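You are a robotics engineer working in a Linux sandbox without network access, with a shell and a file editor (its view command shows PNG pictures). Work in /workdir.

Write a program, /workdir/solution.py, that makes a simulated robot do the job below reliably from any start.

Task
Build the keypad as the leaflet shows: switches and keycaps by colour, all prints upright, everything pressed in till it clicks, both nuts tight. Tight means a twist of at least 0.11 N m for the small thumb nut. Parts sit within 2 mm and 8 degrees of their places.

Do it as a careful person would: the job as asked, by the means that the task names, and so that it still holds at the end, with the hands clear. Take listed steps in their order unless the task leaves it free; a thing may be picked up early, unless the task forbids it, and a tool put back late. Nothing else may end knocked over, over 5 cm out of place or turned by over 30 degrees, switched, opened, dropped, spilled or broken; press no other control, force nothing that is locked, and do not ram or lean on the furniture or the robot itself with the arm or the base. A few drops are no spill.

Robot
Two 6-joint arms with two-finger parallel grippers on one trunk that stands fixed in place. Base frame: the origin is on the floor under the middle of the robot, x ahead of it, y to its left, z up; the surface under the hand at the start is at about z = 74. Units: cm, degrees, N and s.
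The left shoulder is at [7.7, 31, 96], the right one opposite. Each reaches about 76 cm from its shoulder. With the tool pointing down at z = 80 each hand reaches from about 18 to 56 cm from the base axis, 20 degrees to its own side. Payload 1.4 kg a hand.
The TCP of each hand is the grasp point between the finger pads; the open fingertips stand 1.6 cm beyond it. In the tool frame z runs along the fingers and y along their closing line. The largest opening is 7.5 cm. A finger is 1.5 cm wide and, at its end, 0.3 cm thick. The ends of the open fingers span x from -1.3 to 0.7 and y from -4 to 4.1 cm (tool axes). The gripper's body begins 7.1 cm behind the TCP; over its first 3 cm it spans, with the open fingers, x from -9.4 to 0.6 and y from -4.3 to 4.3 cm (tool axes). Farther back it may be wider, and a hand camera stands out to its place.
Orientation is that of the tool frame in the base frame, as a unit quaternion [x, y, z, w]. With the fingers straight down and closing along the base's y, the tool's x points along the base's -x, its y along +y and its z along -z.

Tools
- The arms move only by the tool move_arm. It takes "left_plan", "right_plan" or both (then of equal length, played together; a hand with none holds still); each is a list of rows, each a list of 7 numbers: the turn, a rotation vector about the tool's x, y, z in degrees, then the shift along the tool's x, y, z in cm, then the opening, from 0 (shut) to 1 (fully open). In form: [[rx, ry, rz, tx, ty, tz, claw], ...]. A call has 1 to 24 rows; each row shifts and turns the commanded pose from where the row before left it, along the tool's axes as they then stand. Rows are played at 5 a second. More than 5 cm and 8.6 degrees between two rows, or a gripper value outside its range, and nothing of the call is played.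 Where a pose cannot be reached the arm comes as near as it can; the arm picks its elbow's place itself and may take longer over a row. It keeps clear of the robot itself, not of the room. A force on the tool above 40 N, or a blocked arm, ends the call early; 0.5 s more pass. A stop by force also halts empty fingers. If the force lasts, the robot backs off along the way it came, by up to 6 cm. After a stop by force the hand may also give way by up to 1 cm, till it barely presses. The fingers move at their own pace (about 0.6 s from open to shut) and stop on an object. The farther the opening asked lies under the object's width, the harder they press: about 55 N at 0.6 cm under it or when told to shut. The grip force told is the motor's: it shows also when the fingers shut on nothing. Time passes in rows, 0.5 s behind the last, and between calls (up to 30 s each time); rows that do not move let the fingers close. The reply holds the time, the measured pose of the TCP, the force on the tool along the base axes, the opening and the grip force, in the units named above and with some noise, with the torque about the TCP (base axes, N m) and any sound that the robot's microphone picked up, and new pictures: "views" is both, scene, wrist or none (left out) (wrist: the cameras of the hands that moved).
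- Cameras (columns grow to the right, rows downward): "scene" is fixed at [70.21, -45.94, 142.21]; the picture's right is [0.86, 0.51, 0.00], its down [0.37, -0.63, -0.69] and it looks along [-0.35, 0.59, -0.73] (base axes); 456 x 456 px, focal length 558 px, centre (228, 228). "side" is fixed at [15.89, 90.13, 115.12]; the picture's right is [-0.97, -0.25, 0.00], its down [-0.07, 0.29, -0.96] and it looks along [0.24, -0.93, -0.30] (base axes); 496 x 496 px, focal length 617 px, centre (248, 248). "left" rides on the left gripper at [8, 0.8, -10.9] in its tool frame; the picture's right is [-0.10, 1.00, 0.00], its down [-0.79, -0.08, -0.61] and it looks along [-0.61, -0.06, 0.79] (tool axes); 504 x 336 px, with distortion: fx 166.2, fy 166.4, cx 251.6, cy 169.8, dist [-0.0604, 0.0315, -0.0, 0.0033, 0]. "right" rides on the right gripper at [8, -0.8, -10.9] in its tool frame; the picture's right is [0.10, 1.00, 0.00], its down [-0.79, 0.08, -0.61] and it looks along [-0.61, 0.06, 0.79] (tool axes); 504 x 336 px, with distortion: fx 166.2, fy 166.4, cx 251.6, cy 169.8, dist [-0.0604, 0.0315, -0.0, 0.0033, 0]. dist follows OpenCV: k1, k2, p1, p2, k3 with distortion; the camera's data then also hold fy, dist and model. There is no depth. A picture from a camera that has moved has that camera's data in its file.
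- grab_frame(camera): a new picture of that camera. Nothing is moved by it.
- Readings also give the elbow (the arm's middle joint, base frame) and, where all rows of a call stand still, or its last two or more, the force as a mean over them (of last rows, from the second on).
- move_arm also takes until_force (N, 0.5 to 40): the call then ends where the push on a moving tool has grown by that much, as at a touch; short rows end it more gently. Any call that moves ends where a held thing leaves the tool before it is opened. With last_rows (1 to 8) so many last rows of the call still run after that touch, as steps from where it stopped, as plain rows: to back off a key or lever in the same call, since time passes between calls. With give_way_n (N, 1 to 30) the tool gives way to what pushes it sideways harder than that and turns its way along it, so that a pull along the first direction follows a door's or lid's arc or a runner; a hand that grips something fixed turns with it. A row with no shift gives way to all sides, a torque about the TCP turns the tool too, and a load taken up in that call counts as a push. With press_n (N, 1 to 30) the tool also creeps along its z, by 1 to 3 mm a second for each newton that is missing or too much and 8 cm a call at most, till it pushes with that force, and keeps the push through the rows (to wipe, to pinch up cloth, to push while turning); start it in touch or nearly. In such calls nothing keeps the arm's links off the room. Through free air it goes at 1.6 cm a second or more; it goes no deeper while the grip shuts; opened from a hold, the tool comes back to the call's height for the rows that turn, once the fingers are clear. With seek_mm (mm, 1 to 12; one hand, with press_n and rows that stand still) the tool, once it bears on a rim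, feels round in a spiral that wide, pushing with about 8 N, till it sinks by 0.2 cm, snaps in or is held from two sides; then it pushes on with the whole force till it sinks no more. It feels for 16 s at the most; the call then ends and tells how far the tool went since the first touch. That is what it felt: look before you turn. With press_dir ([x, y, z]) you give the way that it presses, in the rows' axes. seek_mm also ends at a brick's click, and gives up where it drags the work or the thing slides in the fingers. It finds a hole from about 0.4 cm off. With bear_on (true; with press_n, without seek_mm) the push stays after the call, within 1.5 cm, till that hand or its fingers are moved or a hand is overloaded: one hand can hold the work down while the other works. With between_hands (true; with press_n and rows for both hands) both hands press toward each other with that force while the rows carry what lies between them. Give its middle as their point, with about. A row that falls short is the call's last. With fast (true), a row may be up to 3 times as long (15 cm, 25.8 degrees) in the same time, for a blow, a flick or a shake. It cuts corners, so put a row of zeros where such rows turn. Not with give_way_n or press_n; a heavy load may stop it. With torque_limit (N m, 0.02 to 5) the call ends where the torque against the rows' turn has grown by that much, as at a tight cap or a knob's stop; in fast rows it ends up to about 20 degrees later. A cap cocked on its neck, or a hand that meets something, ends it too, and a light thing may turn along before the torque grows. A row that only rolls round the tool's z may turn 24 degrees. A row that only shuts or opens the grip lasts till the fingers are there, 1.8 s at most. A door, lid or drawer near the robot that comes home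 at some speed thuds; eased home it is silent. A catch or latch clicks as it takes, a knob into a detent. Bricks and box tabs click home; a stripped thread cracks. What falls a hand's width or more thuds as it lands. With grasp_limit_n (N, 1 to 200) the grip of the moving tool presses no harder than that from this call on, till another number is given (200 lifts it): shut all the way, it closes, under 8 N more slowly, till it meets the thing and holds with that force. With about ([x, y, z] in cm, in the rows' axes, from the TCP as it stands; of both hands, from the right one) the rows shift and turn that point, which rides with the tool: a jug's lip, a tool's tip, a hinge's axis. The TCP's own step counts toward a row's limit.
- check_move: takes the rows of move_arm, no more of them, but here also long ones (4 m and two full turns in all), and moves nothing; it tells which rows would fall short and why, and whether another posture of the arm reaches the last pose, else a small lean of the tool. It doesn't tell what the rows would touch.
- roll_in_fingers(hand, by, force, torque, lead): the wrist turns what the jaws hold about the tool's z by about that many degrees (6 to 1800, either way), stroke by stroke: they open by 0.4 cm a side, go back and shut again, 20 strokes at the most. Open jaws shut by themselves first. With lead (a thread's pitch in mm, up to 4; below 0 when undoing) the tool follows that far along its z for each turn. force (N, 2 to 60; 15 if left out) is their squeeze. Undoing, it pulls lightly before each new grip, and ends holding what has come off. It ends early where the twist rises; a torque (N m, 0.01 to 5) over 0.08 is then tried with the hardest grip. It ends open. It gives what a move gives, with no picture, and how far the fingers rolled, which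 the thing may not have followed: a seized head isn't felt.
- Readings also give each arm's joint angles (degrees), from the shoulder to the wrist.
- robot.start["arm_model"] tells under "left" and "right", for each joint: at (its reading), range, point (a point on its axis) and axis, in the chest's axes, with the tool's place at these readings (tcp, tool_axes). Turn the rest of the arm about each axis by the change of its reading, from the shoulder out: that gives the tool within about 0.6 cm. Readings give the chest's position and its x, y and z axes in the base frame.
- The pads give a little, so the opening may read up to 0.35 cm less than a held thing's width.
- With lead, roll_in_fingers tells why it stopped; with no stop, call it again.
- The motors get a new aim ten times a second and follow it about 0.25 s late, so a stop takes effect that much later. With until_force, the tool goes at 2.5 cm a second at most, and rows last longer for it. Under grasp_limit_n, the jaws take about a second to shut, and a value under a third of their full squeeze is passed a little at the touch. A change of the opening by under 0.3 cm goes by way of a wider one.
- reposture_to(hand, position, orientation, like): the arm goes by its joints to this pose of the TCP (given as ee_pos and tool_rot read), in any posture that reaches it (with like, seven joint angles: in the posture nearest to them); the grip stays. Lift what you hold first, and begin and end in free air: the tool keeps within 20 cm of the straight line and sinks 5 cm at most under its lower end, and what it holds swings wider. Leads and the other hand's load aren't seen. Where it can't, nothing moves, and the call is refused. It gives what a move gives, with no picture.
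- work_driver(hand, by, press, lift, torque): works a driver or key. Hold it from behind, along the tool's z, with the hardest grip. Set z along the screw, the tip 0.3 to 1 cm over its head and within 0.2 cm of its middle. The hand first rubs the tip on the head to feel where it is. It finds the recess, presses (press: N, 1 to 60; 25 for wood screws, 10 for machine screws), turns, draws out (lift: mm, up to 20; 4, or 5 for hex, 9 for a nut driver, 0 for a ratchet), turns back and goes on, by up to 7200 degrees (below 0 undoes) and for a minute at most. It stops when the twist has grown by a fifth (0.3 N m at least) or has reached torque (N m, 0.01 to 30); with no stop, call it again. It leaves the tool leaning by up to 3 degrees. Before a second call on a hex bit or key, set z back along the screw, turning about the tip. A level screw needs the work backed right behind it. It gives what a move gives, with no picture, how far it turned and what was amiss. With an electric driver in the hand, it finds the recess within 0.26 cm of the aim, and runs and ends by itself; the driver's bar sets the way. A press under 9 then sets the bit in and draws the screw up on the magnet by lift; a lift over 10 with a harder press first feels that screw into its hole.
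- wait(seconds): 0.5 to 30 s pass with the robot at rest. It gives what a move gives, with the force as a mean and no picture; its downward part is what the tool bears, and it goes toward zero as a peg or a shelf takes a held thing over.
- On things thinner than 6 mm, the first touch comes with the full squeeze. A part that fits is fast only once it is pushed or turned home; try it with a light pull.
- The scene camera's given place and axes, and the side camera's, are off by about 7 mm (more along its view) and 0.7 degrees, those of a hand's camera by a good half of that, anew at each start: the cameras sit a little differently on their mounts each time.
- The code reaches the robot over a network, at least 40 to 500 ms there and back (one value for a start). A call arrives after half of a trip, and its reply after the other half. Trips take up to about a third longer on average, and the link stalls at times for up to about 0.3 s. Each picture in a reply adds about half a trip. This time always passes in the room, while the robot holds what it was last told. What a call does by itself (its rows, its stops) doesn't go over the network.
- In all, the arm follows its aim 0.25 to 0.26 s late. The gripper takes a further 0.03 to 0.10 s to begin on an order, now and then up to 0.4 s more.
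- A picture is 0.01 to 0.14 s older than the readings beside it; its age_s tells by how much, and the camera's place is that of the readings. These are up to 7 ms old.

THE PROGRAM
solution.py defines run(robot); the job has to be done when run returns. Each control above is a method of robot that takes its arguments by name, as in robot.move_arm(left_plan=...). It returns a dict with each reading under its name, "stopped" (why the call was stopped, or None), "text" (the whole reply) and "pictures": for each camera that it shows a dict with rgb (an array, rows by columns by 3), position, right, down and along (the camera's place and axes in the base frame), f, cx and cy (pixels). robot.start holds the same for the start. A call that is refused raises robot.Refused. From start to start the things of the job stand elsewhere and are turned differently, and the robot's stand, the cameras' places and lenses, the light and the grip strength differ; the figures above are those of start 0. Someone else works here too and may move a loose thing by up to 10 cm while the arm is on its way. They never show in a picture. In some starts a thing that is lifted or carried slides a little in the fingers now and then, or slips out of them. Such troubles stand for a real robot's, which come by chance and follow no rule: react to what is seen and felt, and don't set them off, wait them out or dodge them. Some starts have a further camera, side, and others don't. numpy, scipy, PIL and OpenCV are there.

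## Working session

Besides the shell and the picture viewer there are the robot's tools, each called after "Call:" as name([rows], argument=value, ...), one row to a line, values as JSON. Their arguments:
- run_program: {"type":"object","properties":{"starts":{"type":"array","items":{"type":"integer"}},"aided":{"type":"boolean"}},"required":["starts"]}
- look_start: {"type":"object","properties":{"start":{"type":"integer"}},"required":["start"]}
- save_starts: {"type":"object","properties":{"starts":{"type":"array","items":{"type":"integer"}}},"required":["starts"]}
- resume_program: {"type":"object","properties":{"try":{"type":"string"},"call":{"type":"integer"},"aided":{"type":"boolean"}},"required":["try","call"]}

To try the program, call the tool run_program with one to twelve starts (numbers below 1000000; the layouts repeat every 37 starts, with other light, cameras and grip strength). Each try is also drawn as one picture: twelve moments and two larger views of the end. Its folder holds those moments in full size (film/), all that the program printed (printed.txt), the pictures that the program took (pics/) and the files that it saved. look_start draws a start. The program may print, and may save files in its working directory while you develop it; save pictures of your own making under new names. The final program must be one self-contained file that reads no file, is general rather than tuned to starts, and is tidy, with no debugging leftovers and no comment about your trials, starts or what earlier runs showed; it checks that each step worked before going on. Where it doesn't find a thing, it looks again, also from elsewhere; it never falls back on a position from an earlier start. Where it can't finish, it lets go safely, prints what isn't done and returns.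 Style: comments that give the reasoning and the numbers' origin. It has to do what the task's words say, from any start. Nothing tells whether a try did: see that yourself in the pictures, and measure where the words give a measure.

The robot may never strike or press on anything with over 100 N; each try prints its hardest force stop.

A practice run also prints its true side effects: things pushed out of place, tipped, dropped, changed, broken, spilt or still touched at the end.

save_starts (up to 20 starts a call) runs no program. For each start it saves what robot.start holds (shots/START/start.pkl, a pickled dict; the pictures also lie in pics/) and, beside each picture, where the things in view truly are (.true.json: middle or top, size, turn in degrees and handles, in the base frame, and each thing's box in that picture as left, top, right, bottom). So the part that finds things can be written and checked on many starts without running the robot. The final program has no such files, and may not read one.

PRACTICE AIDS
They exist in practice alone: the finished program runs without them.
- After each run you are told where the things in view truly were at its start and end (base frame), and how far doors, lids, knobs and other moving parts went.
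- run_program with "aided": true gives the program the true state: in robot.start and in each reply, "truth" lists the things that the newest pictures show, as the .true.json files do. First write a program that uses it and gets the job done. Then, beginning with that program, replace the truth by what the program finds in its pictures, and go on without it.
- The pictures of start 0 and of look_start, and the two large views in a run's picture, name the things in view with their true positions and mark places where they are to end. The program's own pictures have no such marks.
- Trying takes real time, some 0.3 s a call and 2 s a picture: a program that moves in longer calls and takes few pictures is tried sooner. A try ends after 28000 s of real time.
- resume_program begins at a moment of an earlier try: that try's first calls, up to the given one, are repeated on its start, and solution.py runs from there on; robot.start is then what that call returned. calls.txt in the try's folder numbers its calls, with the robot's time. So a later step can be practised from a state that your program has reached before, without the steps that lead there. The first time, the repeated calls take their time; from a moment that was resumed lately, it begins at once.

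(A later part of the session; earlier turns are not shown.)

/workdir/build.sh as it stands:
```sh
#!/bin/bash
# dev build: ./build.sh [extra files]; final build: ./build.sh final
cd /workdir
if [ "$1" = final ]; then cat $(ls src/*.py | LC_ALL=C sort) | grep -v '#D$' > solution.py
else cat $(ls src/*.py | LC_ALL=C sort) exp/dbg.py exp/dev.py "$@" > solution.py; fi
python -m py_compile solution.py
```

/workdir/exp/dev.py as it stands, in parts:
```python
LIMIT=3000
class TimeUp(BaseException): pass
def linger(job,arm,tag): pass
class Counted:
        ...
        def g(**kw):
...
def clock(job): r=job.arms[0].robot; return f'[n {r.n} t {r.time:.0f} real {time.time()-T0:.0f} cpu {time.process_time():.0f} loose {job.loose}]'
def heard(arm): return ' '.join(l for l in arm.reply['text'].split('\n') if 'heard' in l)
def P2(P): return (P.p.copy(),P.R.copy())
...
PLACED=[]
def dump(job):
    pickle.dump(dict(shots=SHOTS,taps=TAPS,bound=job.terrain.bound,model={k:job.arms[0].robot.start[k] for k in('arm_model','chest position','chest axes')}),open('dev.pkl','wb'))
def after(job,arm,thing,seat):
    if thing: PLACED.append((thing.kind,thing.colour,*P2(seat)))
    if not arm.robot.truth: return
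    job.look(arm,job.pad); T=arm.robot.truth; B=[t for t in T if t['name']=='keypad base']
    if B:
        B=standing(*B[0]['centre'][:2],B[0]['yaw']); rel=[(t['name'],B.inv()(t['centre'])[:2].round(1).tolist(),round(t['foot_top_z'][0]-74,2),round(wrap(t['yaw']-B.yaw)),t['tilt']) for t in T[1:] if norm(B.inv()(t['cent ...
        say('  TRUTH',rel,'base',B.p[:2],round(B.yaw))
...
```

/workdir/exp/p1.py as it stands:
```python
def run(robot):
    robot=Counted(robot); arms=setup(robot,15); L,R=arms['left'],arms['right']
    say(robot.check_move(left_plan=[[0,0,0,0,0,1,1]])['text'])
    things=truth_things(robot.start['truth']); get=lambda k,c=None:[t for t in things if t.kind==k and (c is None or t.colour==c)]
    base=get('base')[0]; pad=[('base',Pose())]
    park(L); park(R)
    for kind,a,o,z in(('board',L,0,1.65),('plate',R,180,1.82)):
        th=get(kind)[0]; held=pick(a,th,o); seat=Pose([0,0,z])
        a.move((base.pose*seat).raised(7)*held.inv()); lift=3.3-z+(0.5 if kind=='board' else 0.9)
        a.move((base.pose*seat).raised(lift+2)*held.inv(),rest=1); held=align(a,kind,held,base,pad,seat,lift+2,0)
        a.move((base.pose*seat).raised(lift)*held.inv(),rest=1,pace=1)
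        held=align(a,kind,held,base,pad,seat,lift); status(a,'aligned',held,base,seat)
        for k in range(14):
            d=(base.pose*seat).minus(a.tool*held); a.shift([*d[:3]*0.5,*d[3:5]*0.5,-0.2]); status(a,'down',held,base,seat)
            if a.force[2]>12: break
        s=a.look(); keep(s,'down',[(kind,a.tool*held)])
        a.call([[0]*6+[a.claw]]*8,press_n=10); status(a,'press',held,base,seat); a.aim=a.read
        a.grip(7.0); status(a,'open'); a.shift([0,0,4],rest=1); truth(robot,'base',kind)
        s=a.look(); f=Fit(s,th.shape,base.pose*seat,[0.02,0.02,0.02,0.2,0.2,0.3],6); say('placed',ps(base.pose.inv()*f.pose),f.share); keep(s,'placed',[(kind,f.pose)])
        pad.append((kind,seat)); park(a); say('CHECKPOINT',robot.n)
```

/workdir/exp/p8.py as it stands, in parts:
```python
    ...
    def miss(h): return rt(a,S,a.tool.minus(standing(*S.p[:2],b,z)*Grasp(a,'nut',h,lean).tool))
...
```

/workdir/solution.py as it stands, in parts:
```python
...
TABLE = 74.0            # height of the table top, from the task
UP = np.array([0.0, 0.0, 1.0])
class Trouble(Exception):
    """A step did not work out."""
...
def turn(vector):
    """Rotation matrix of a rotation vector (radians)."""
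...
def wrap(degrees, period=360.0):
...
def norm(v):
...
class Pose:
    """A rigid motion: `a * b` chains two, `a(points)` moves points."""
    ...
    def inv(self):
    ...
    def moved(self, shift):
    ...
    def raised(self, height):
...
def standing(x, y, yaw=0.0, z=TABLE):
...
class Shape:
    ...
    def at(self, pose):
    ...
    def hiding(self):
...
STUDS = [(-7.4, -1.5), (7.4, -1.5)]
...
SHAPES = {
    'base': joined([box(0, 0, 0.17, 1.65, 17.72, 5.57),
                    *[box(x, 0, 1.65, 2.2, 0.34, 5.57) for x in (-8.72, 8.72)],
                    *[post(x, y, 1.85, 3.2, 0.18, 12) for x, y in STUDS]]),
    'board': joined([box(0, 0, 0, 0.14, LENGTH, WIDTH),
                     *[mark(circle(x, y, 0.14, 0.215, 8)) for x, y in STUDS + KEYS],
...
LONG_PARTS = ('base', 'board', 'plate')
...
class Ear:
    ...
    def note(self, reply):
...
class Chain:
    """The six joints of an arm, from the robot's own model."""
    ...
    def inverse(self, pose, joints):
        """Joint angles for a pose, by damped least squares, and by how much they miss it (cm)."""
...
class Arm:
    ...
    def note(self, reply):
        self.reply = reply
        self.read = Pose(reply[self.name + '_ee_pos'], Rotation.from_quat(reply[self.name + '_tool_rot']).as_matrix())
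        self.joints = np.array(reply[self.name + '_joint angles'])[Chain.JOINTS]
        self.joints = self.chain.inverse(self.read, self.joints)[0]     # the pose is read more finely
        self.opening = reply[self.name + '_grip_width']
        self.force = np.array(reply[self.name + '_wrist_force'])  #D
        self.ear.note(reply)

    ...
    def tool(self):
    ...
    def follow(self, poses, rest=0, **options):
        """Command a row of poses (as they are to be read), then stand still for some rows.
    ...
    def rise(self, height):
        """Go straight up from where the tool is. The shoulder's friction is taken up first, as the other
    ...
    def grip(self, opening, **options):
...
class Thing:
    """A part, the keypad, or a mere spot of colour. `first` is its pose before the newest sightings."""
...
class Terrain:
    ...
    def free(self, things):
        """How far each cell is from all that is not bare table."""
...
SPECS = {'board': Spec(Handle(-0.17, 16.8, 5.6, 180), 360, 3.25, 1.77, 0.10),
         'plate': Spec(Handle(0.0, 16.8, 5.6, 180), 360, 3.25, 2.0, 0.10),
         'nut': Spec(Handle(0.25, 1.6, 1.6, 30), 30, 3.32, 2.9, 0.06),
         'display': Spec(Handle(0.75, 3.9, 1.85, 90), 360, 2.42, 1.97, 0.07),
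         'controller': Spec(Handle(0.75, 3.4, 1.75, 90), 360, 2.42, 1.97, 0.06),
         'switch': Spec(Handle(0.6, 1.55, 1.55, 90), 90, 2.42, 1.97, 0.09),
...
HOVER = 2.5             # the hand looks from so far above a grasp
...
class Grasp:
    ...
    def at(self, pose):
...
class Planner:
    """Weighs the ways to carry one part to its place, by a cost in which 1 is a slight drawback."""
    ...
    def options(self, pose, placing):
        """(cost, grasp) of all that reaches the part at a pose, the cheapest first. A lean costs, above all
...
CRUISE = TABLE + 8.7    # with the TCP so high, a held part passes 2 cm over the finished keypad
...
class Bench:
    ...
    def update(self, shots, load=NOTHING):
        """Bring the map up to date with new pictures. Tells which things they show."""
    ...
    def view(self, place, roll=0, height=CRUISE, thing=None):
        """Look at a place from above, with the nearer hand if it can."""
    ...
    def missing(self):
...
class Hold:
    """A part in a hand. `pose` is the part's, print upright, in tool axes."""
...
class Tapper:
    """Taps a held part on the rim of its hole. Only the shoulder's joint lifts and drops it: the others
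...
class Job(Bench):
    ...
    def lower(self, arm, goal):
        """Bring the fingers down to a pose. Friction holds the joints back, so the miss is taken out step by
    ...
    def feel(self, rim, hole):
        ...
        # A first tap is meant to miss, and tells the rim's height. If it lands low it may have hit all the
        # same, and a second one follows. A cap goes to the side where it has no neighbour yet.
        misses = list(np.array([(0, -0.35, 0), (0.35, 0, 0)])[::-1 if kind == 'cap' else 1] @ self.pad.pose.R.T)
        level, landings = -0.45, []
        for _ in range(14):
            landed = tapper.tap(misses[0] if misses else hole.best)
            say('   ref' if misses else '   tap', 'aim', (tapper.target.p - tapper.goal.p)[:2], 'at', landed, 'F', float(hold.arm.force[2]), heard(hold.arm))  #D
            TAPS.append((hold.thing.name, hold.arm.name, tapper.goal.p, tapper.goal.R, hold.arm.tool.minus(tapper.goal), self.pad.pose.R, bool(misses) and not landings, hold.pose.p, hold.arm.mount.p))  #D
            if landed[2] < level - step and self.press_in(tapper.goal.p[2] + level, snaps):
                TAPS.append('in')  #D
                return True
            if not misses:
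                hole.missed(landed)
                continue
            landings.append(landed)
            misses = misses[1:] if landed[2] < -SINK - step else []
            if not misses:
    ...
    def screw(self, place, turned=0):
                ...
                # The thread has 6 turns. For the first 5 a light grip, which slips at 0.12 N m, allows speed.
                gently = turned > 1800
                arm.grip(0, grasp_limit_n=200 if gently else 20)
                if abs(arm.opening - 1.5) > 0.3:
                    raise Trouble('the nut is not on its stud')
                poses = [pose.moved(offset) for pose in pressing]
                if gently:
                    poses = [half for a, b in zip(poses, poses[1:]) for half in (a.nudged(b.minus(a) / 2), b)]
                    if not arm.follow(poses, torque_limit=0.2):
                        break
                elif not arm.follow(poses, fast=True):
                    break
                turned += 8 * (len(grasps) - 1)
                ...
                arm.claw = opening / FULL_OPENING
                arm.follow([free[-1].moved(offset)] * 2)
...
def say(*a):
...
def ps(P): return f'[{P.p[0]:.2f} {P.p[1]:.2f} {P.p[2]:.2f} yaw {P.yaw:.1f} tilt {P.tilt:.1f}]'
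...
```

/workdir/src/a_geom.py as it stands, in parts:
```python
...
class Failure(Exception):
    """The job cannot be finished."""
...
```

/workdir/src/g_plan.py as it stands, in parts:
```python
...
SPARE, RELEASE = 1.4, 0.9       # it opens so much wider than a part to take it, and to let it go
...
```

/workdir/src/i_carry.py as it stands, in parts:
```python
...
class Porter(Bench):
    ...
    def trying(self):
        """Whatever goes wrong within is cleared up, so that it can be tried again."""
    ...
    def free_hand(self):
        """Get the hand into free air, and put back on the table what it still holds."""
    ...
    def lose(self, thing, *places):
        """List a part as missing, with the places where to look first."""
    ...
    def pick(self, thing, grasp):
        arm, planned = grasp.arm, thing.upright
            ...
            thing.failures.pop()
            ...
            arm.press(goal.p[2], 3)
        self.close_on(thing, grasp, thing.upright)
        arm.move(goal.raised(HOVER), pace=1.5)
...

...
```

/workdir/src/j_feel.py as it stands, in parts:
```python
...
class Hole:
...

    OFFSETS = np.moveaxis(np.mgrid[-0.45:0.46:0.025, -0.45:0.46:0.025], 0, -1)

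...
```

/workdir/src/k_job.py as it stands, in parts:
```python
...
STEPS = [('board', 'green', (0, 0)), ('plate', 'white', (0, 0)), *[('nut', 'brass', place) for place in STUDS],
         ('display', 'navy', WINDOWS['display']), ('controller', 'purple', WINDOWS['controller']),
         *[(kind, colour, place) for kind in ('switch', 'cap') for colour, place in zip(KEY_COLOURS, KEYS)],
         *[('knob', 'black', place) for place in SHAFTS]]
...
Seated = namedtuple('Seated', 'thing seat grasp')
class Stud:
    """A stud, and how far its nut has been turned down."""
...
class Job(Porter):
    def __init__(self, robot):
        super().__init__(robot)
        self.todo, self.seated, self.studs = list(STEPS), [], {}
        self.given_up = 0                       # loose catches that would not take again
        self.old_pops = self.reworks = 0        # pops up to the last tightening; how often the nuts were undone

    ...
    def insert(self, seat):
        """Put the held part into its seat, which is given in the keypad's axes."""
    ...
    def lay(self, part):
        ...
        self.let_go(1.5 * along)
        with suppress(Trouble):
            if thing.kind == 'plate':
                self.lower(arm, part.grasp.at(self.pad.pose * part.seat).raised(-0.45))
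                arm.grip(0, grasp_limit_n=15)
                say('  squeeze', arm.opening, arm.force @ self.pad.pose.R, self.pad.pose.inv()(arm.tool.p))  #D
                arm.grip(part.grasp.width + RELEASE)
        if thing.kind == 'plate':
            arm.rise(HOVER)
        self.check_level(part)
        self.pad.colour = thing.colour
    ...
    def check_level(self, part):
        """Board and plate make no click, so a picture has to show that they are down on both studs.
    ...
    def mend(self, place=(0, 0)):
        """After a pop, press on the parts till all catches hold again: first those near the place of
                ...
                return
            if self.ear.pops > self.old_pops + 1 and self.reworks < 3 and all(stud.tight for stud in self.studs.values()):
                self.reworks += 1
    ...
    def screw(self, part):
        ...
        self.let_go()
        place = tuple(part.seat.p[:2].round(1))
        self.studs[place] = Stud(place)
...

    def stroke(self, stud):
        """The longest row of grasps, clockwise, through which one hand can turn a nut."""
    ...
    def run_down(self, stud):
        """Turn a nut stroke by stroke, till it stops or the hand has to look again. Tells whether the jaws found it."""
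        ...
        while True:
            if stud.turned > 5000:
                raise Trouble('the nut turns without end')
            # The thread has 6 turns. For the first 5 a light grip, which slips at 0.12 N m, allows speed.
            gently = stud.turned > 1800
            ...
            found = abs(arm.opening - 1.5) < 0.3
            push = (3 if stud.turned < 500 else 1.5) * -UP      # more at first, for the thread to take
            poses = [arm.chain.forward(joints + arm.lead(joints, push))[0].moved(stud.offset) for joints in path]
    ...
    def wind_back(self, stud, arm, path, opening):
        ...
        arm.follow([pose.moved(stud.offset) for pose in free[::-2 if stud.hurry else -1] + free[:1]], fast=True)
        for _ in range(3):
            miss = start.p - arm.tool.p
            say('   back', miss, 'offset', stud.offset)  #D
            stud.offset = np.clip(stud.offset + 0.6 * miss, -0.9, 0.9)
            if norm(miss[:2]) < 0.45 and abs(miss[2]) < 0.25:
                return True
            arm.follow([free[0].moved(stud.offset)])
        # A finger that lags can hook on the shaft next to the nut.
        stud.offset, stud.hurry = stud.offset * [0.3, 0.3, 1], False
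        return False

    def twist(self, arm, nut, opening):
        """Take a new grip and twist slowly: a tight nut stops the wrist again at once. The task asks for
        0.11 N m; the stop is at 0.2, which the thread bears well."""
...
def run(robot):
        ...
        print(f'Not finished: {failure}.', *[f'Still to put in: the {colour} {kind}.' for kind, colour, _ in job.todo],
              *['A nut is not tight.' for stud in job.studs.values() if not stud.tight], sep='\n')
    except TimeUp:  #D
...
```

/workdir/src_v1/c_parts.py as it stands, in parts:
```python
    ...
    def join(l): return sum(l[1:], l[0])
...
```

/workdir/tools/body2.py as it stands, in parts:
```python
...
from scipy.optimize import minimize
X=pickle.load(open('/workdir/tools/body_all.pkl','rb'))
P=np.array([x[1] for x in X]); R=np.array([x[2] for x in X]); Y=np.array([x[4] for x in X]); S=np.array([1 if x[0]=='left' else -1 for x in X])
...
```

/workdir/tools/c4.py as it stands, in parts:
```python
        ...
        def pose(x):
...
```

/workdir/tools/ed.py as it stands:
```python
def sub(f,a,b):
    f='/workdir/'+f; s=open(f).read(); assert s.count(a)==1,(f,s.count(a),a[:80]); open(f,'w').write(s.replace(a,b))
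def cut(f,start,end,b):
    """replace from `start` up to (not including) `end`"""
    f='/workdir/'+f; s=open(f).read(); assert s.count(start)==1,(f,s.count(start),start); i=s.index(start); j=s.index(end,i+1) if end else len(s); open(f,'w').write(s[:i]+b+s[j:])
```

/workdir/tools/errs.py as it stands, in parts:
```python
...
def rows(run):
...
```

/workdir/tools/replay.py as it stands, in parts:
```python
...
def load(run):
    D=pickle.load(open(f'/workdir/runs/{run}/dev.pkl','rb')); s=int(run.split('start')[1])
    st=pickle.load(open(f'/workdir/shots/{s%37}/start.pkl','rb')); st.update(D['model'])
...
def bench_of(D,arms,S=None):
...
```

```bash
cd /workdir; cat > /tmp/e2.py <<'E'
import sys; sys.path.insert(0,'/workdir/tools')
from ed import *
f='src/j_feel.py'
sub(f,"    OFFSETS = np.moveaxis(np.mgrid[-0.45:0.46:0.025, -0.45:0.46:0.025], 0, -1)",
"    REACH = 0.45        # the pictures are never farther off; a drop beyond that is some other edge\n    OFFSETS = np.moveaxis(np.mgrid[-REACH:REACH:37j, -REACH:REACH:37j], 0, -1)      # 0.025 cm apart")
f='src/k_job.py'
sub(f,"list(STEPS), [], {}","list(STEPS), [], []")
cut(f,"        place = tuple(part.seat.p[:2].round(1))","    def stroke(",'''        stud = Stud(part.seat.p[:2])
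        if not self.tighten(stud):
            self.lose(part.thing, self.pad.pose(part.seat.p))
            raise Trouble('the nut has fallen off its stud')
        self.studs.append(stud)
        self.pad.shape += part.thing.shape.hiding().at(stud.seat.raised(-0.25))

    def secure(self):
        """Tighten the nuts if they were undone."""
        self.old_pops = self.ear.pops
        if not all(stud.tight for stud in self.studs):
            if not all(map(self.tighten, self.studs)):
                raise Failure('a nut is gone from its stud')
            self.mend()
            self.secure()

    def tighten(self, stud):
        """Turn a nut till it is tight. Tells whether there is one: the jaws have two tries to find it."""
        empty = 0
        for _ in range(20):
            if stud.tight or empty > 1:
                return stud.tight
            with self.trying():
                empty = 0 if self.run_down(stud) else empty + 1
        raise Failure('a nut does not get tight')

''')
s=open('/workdir/'+f).read().replace('self.studs.values()','self.studs').replace('job.studs.values()','job.studs'); open('/workdir/'+f,'w').write(s)
sub(f,"# pops up to the last tightening; how often the nuts were undone","# pops that tell of no strain any more; how often the nuts were undone")
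sub(f,'''            if stud.turned > 5000:
                raise Trouble('the nut turns without end')
''','''            if stud.turned > 6000:
                raise Failure('a nut turns without end')
''')
sub(f,"push = (3 if stud.turned < 500 else 1.5) * -UP      # more at first, for the thread to take","push = (1.5 if 500 < stud.turned < 2600 else 3) * -UP       # more while the thread is to take")
cut(f,"        for _ in range(3):\n            miss = start.p","    def twist(",'''        miss = start.p - arm.tool.p
        say('   back', miss, 'offset', stud.offset)  #D
        stud.offset = np.clip(stud.offset + 0.6 * miss, -0.9, 0.9)
        if norm(miss[:2]) > 0.35 or abs(miss[2]) > 0.25:
            arm.follow([free[0].moved(stud.offset + 0.4 * miss)])
            say('    then', start.p - arm.tool.p)  #D
        if norm((start.p - arm.tool.p)[:2]) < 0.45:
            return True
        stud.offset[:2], stud.hurry = 0, False      # a finger that lags can hook on the shaft next to the nut
        return False

''')
cut(f,"        with suppress(Trouble):\n            if thing.kind == 'plate':","        self.check_level(part)",'''        if thing.kind == 'plate':
            with suppress(Trouble):
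                self.lower(arm, part.grasp.at(self.pad.pose * part.seat).raised(-0.45))     # down to the board's edge
                arm.grip(0, grasp_limit_n=15)
                say('  squeeze', arm.opening, arm.force @ self.pad.pose.R, self.pad.pose.inv()(arm.tool.p))  #D
                arm.grip(part.grasp.width + RELEASE)
            arm.rise(HOVER)
''')
f='exp/dev.py'
sub(f,"LIMIT=3000","LIMIT=5400")
sub(f,"def linger(job,arm,tag): pass","def note(arm,tag):\n    if heard(arm): say('     ..',tag,heard(arm))")
cut(f,"def after(job","",'''def after(job,arm,thing,seat): PLACED.append((thing.kind,thing.colour,*P2(seat)))
def true_rel(job):
    T=job.arms[0].robot.truth or []; B=[t for t in T if t['name']=='keypad base']
    if B:
        B=standing(*B[0]['centre'][:2],B[0]['yaw']); say('  TRUTH',[(t['name'],B.inv()(t['centre'])[:2].round(1).tolist(),round(t['foot_top_z'][0]-74,2),round(wrap(t['yaw']-B.yaw)),t['tilt']) for t in T[1:] if np.all(abs(B.inv()(t['centre'])[:2])<[9,3])],'base',B.p[:2],round(B.yaw))
def wrap_up(job):
    try:
        say('END',clock(job)); job.view(job.pad.pose.p,0,CRUISE,job.pad); true_rel(job)
    except BaseException: pass
    dump(job)
_install=Job.install
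def install(job,kind,colour,seat):
    try: _install(job,kind,colour,seat)
    except Failure as e:
        say('GAVE UP',kind,colour,e); print('GAVE UP',kind,colour)
        if kind in LONG_PARTS: raise
        job.free_hand()
Job.install=install
''')
E
python /tmp/e2.py; ./build.sh; python -m pyflakes solution.py 2>&1 | head
cat > /tmp/t1.py <<'E'
import sys; sys.path.insert(0,'/workdir/tools')
from replay import *
import replay
for run in sys.argv[1:]:
    D,arms=load(run); b=bench_of(D,arms); pad=b.pad
    b.world.things=[pad]
    pad.shape=SHAPES['plate'].at(Pose([0,0,2.0]))+(SHAPES['board'].at(Pose([0,0,1.77]))+SHAPES['base']).hiding()
    out=[]; seated=[]
    for kind,colour,place in STEPS[2:]:
        t=Thing(kind,Pose(),colour); seat=Pose([*place,SPECS[kind].seat]); t0=time.time()
        o=Planner(b,t).options(pad.pose*seat,True)
        out.append(f"{kind[:2]}:"+(f"{o[0][0]:.1f}{o[0][1].arm.name[0]}{o[0][1].heading}/{o[0][1].lean}" if o else 'NONE'))
        pad.shape+=t.shape.hiding().at(seat if kind!='nut' else seat.raised(-.5))
        if kind!='nut': seated.append(Seated(t,seat,None))
        if (kind,colour) in(('controller','purple'),('switch','white'),('cap','white')):
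            b.seated=seated
            for p in STUDS:
                try: g=Job.stroke(b,Stud(p)); out.append(f'<{g[0].arm.name[0]}{len(g)*8}/{g[0].lean}>')
                except Trouble: out.append('<NONE>')
    print(run,ps(pad.pose),' '.join(out))
E
cd /tmp; time python /tmp/t1.py 026_start71 026_start81 026_start74 026_start47 026_start19 026_start14
```

```text
python3.13: No module named pyflakes
026_start71 [44.24 -0.27 74.05 yaw 105.7 tilt 0.1] nu:0.0r0/0 nu:0.0l150/0 di:0.0r0/0 co:0.1l180/0 <r224/8> <l232/0> sw:1.8r0/0 sw:2.0r0/0 sw:2.2r0/8 sw:2.1l180/8 sw:2.1l180/8 sw:1.7l180/0 <r64/0> <l88/8> ca:0.3r0/0 ca:0.5r0/0 ca:0.7r0/8 ca:1.0r0/8 ca:1.0l180/8 ca:1.0l180/8 <r40/0> <r56/16> kn:0.0r0/0 kn:0.0l150/0
026_start81 [51.52 9.76 74.01 yaw 176.0 tilt 0.1] nu:2.3l150/24 nu:0.0l150/0 di:1.2l180/16 co:0.4l180/8 <l136/32> <l240/0> sw:3.6l180/16 sw:2.8l180/16 sw:2.7l180/16 sw:2.1l180/8 sw:2.1l180/8 sw:1.7l180/0 <l80/24> <l96/8> ca:2.1l180/16 ca:1.2l180/16 ca:1.2l180/16 ca:1.1l180/8 ca:1.0l180/8 ca:1.0l180/8 <l48/24> <l80/32> kn:2.2l150/24 kn:0.0l90/0
026_start74 [35.50 3.70 74.04 yaw -77.2 tilt 0.2] nu:0.0l0/0 nu:0.0l90/0 di:0.0l0/0 co:0.0l0/0 <l232/0> <r240/0> sw:1.7l0/0 sw:1.7r180/0 sw:1.7l0/0 sw:1.7l0/0 sw:1.7l0/0 sw:1.7l0/0 <r72/0> <l80/0> ca:0.1l0/0 ca:0.1l0/0 ca:0.1l0/0 ca:0.1l0/0 ca:0.1l0/0 ca:0.1l0/0 <r56/0> <l64/0> kn:0.0l0/0 kn:0.0l90/0
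026_start47 [47.21 7.63 74.03 yaw -92.2 tilt 0.2] nu:0.0l0/0 nu:0.1l150/0 di:0.1l0/0 co:0.5l0/8 <l240/0> <r232/8> sw:1.7l0/0 sw:1.7l0/0 sw:1.7l0/0 sw:1.7l0/0 sw:1.8l0/0 sw:2.1l0/8 <l72/0> <l88/8> ca:0.1l0/0 ca:0.1l0/0 ca:0.1l0/0 ca:0.1l0/0 ca:0.2l0/0 ca:0.5l0/8 <l40/0> <l64/8> kn:0.0l0/0 kn:1.0l150/0
026_start19 [48.12 -2.78 74.04 yaw 81.1 tilt 0.2] nu:0.0r30/0 nu:0.8l150/0 di:0.4r0/8 co:1.0r0/16 <r232/0> <l208/16> sw:2.1r0/8 sw:2.3r0/8 sw:2.7r0/16 sw:3.0r0/16 sw:3.7r0/16 sw:3.3l0/-8 <r88/8> <l80/16> ca:0.5r0/8 ca:0.8r0/8 ca:1.2r0/16 ca:1.5r0/16 ca:2.2r0/24 ca:1.7l0/-8 <r72/32> <l48/16> kn:0.0r0/0 kn:0.0l150/0
026_start14 [39.59 -7.37 74.04 yaw -90.2 tilt 0.2] nu:0.0l0/0 nu:0.0r30/0 di:0.0r90/0 co:0.0r180/0 <l232/0> <r232/0> sw:1.7r180/0 sw:1.7r180/0 sw:1.7r180/0 sw:1.7r180/0 sw:1.7r180/0 sw:1.7r180/0 <r88/0> <r72/0> ca:0.1r180/0 ca:0.5l0/8 ca:0.5l0/8 ca:1.0r180/8 ca:1.0r180/8 ca:1.0r180/8 <r56/0> <r72/32> kn:0.0r60/0 kn:0.0r30/0
real	2m1.179s
user	2m0.763s
sys	0m0.222s
```

```bash
cd /workdir; cat > tools/smoke.py <<'E'
"""Runs the job's logic on a stand-in robot with random outcomes, only to catch Python errors."""
import sys,os,random,types,pickle
os.makedirs('/tmp/smoke_start1',exist_ok=True); os.chdir('/tmp/smoke_start1'); open('log.txt','w')
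exec(open('/workdir/solution.py').read())
seed=int(sys.argv[1]); random.seed(seed); R=random.random
D=pickle.load(open('/workdir/runs/026_start74/dev.pkl','rb')); st=pickle.load(open('/workdir/shots/0/start.pkl','rb')); st.update(D['model'])
class Robot:
    class Refused(Exception): pass
    def __init__(s):
        s.start=st; s.state=dict(st); s.aim={n:Pose(st[n+'_ee_pos'],Rotation.from_quat(st[n+'_tool_rot']).as_matrix()) for n in('left','right')}; s.job=None
    def move_arm(s,views=None,**kw):
        n='left' if 'left_plan' in kw else 'right'; rows=kw[n+'_plan']; assert 0<len(rows)<=24; f=3 if kw.get('fast') else 1
        for r in rows:
            assert norm(r[:3])<=8.6*f and norm(r[3:6])<=5*f and 0<=r[6]<=1,r
            s.aim[n]=s.aim[n]*Pose(r[3:6],turn(np.radians(r[:3])))
        fr=sys._getframe(); names=[]
        while fr: names.append(fr.f_code.co_name); (fr.f_code.co_name=='close_on') and setattr(s,'w',fr.f_locals['grasp'].width-0.1); fr=fr.f_back
        j=s.job; w=rows[-1][6]*7.5
        if w==0: w=s.w if ('close_on' in names or j.hold) else (1.45 if R()<0.9 else 0) if ('run_down' in names or 'slacken' in names) else 0
        text=''
        if ('press_in' in names or 'poke' in names and 'press' in names) and (j.hold.thing.kind not in('board','plate','nut') if j.hold else True) and R()<0.6 and (j.loose>0 or 'mend' not in names): text='heard: snap'
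        if ('let_go' in names or 'poke' in names) and 'rise' in names and j.seated and R()<0.25: text='heard: pop'
        stop='the torque grew' if kw.get('torque_limit') and R()<0.7 else None
        P=s.aim[n]; a=[a for a in j.arms if a.name==n][0]; q=list(s.state[n+'_joint angles']); jj=a.chain.inverse(P,a.joints)[0]
        for k,i in enumerate(Chain.JOINTS): q[i]=jj[k]
        if 'tap' in names: P=P.raised(1.0+(-0.3 if R()<0.3 else 0.05)); P=Pose([*P.p[:2],s.tz+(-0.35 if R()<0.3 else -0.05)],P.R) if hasattr(s,'tz') else P
        s.state.update({n+'_ee_pos':P.p,n+'_tool_rot':Rotation.from_matrix(P.R).as_quat(),n+'_joint angles':q,n+'_grip_width':w,'text':text,'stopped':stop}); return dict(s.state)
    def check_move(s,**kw): return {**s.state,'text':''}
    def reposture_to(s,hand,position,orientation,like):
        s.aim[hand]=Pose(position,Rotation.from_quat(orientation).as_matrix()); return {**s.state,'text':''}
rob=Robot()
_t=Tapper.__init__
def ti(s,hold,goal): rob.tz=goal.p[2]; _t(s,hold,goal)
Tapper.__init__=ti
def survey(j):
    rob.job=j; j.world=types.SimpleNamespace(things=[],add=lambda t:j.world.things.append(t),drop=lambda t:t in j.world.things and j.world.things.remove(t))
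    te=j.terrain; te.bound=te.likely=te.roof=te.bound*0+TABLE; te.edge=15
    for k,c,p,Rm,v,_ in D['shots'][13]['things']:
        t=j.pad if k=='base' else Thing(k,Pose(),c); t.pose=Pose(p,Rm); t.sure=True; j.world.things.append(t)
Job.survey=survey
shot=types.SimpleNamespace(long={},slip=np.zeros(6))
Job.look=lambda j,arm,thing=None,load=None:(shot,R()<0.97)
def confirm(j,t,s,shown): t.sure=True; return True
Job.confirm=confirm
def search(j,place,turn=0):
    for k,c in j.missing(): t=Thing(k,standing(33+10*R(),20),c); t.sure=True; j.world.things.append(t)
Job.search=search
Hold.fit=lambda h,s:types.SimpleNamespace(pose=h.pose,share=0.9 if R()<0.97 else 0)
Job.check_level=lambda j,p:None
dump=lambda j:None
run(rob)
E
for s in 1 2; do (timeout 570 python tools/smoke.py $s > /tmp/smoke$s.txt 2>&1; cp /tmp/smoke_start1/log.txt /tmp/smoke$s.log) ; tail -3 /tmp/smoke$s.txt; grep -c . /tmp/smoke$s.log; grep -A12 CRASH /tmp/smoke$s.log; grep -o "TAKE OUT\|SLACKEN\|WRITE OFF\|TROUBLE [a-z ]*\|GAVE UP.*" /tmp/smoke$s.log | sort | uniq -c; break; done
```

```text
Still to put in: the black knob.
A nut is not tight.
A nut is not tight.
473
      4 SLACKEN
      1 TROUBLE the keypad is not where it was 
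      1 TROUBLE the nut has fallen off its stud 
```

```bash
cd /workdir; head -3 /tmp/smoke1.txt; tail -22 /tmp/smoke1.log | cut -c1-150; (timeout 500 python tools/smoke.py 2 > /tmp/smoke2.txt 2>&1; cp /tmp/smoke_start1/log.txt /tmp/smoke2.log); head -3 /tmp/smoke2.txt;  grep -A12 CRASH /tmp/smoke2.log; grep -o "TAKE OUT\|SLACKEN\|WRITE OFF\|TROUBLE [a-z ]*\|GAVE UP.*" /tmp/smoke2.log | sort | uniq -c
```

```text
Not finished: a nut is gone from its stud.
Still to put in: the green cap.
Still to put in: the yellow cap.
  pad [35.79 3.79 74.05 yaw -77.1 tilt 0.3] None slip [0. 0. 0.] [0. 0. 0.] [n 870 t 0 real 46 cpu 47 loose 1]
  lowered 0 [0. 0. 0.] [ 0.   -0.   -0.03]
SLACKEN left 88 [n 879 t 0 real 48 cpu 48 loose 1]
  pad [35.79 3.79 74.05 yaw -77.1 tilt 0.3] None slip [0. 0. 0.] [0. 0. 0.] [n 881 t 0 real 48 cpu 48 loose 1]
  lowered 0 [ 0.  0. -0.] [-0.    0.   -0.03]
  pad [35.79 3.79 74.05 yaw -77.1 tilt 0.3] None slip [0. 0. 0.] [0. 0. 0.] [n 891 t 0 real 48 cpu 48 loose 1]
  lowered 0 [ 0.  0. -0.] [ 0.   -0.   -0.04]
   touch blue cap left 0 [0.21 0.14 0.49] F [-0.4  0.2 -0.3] 
   poke 8 blue cap [0.36 0.65 1.54] F [-0.4  0.2 -0.3] heard: snap [n 897 t 0 real 48 cpu 48 loose 0]
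SCREW right 8 64 [n 900 t 0 real 49 cpu 50 loose 0]
  pad [35.79 3.79 74.05 yaw -77.1 tilt 0.3] None slip [0. 0. 0.] [0. 0. 0.] [n 902 t 0 real 49 cpu 50 loose 0]
  lowered 0 [ 0.  0. -0.] [ 0.01  0.   -0.04]
   turned 2056 w 1.45 [0.15 0.21 0.51] -0.01 T [-0.03, 0.02, 0.0]  [n 907 t 0 real 49 cpu 50 loose 0]
   back [ 0.   -0.    0.01] offset [-0. -0. -0.]
   turned 2112 w 0 [0.15 0.21 0.51] -0.01 T [-0.03, 0.02, 0.0]  [n 911 t 0 real 49 cpu 50 loose 0]
   back [0. 0. 0.] offset [-0. -0.  0.]
  stopped 2112 False False 0 [n 914 t 0 real 49 cpu 50 loose 0]
SCREW right 8 64 [n 917 t 0 real 51 cpu 51 loose 0]
  pad [35.79 3.79 74.05 yaw -77.1 tilt 0.3] None slip [0. 0. 0.] [0. 0. 0.] [n 918 t 0 real 51 cpu 51 loose 0]
  lowered 0 [0. 0. 0.] [ 0.   -0.   -0.04]
  stopped 2112 False False 0 [n 922 t 0 real 51 cpu 51 loose 0]
END [n 924 t 0 real 51 cpu 51 loose 0]
The keypad is built.
      6 SLACKEN
      3 TAKE OUT
      3 TROUBLE the green cap does not click 
      1 TROUBLE the green cap has slipped 
      1 TROUBLE the keypad is not where it was 
```

```bash
cd /workdir; python - <<'E'
import sys; sys.path.insert(0,'/workdir/tools')
from ed import *
sub('src/k_job.py','the jaws have two tries','the jaws have three tries'); sub('src/k_job.py','empty > 1:','empty > 2:')
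E
./build.sh
```

```text
(no output)
```

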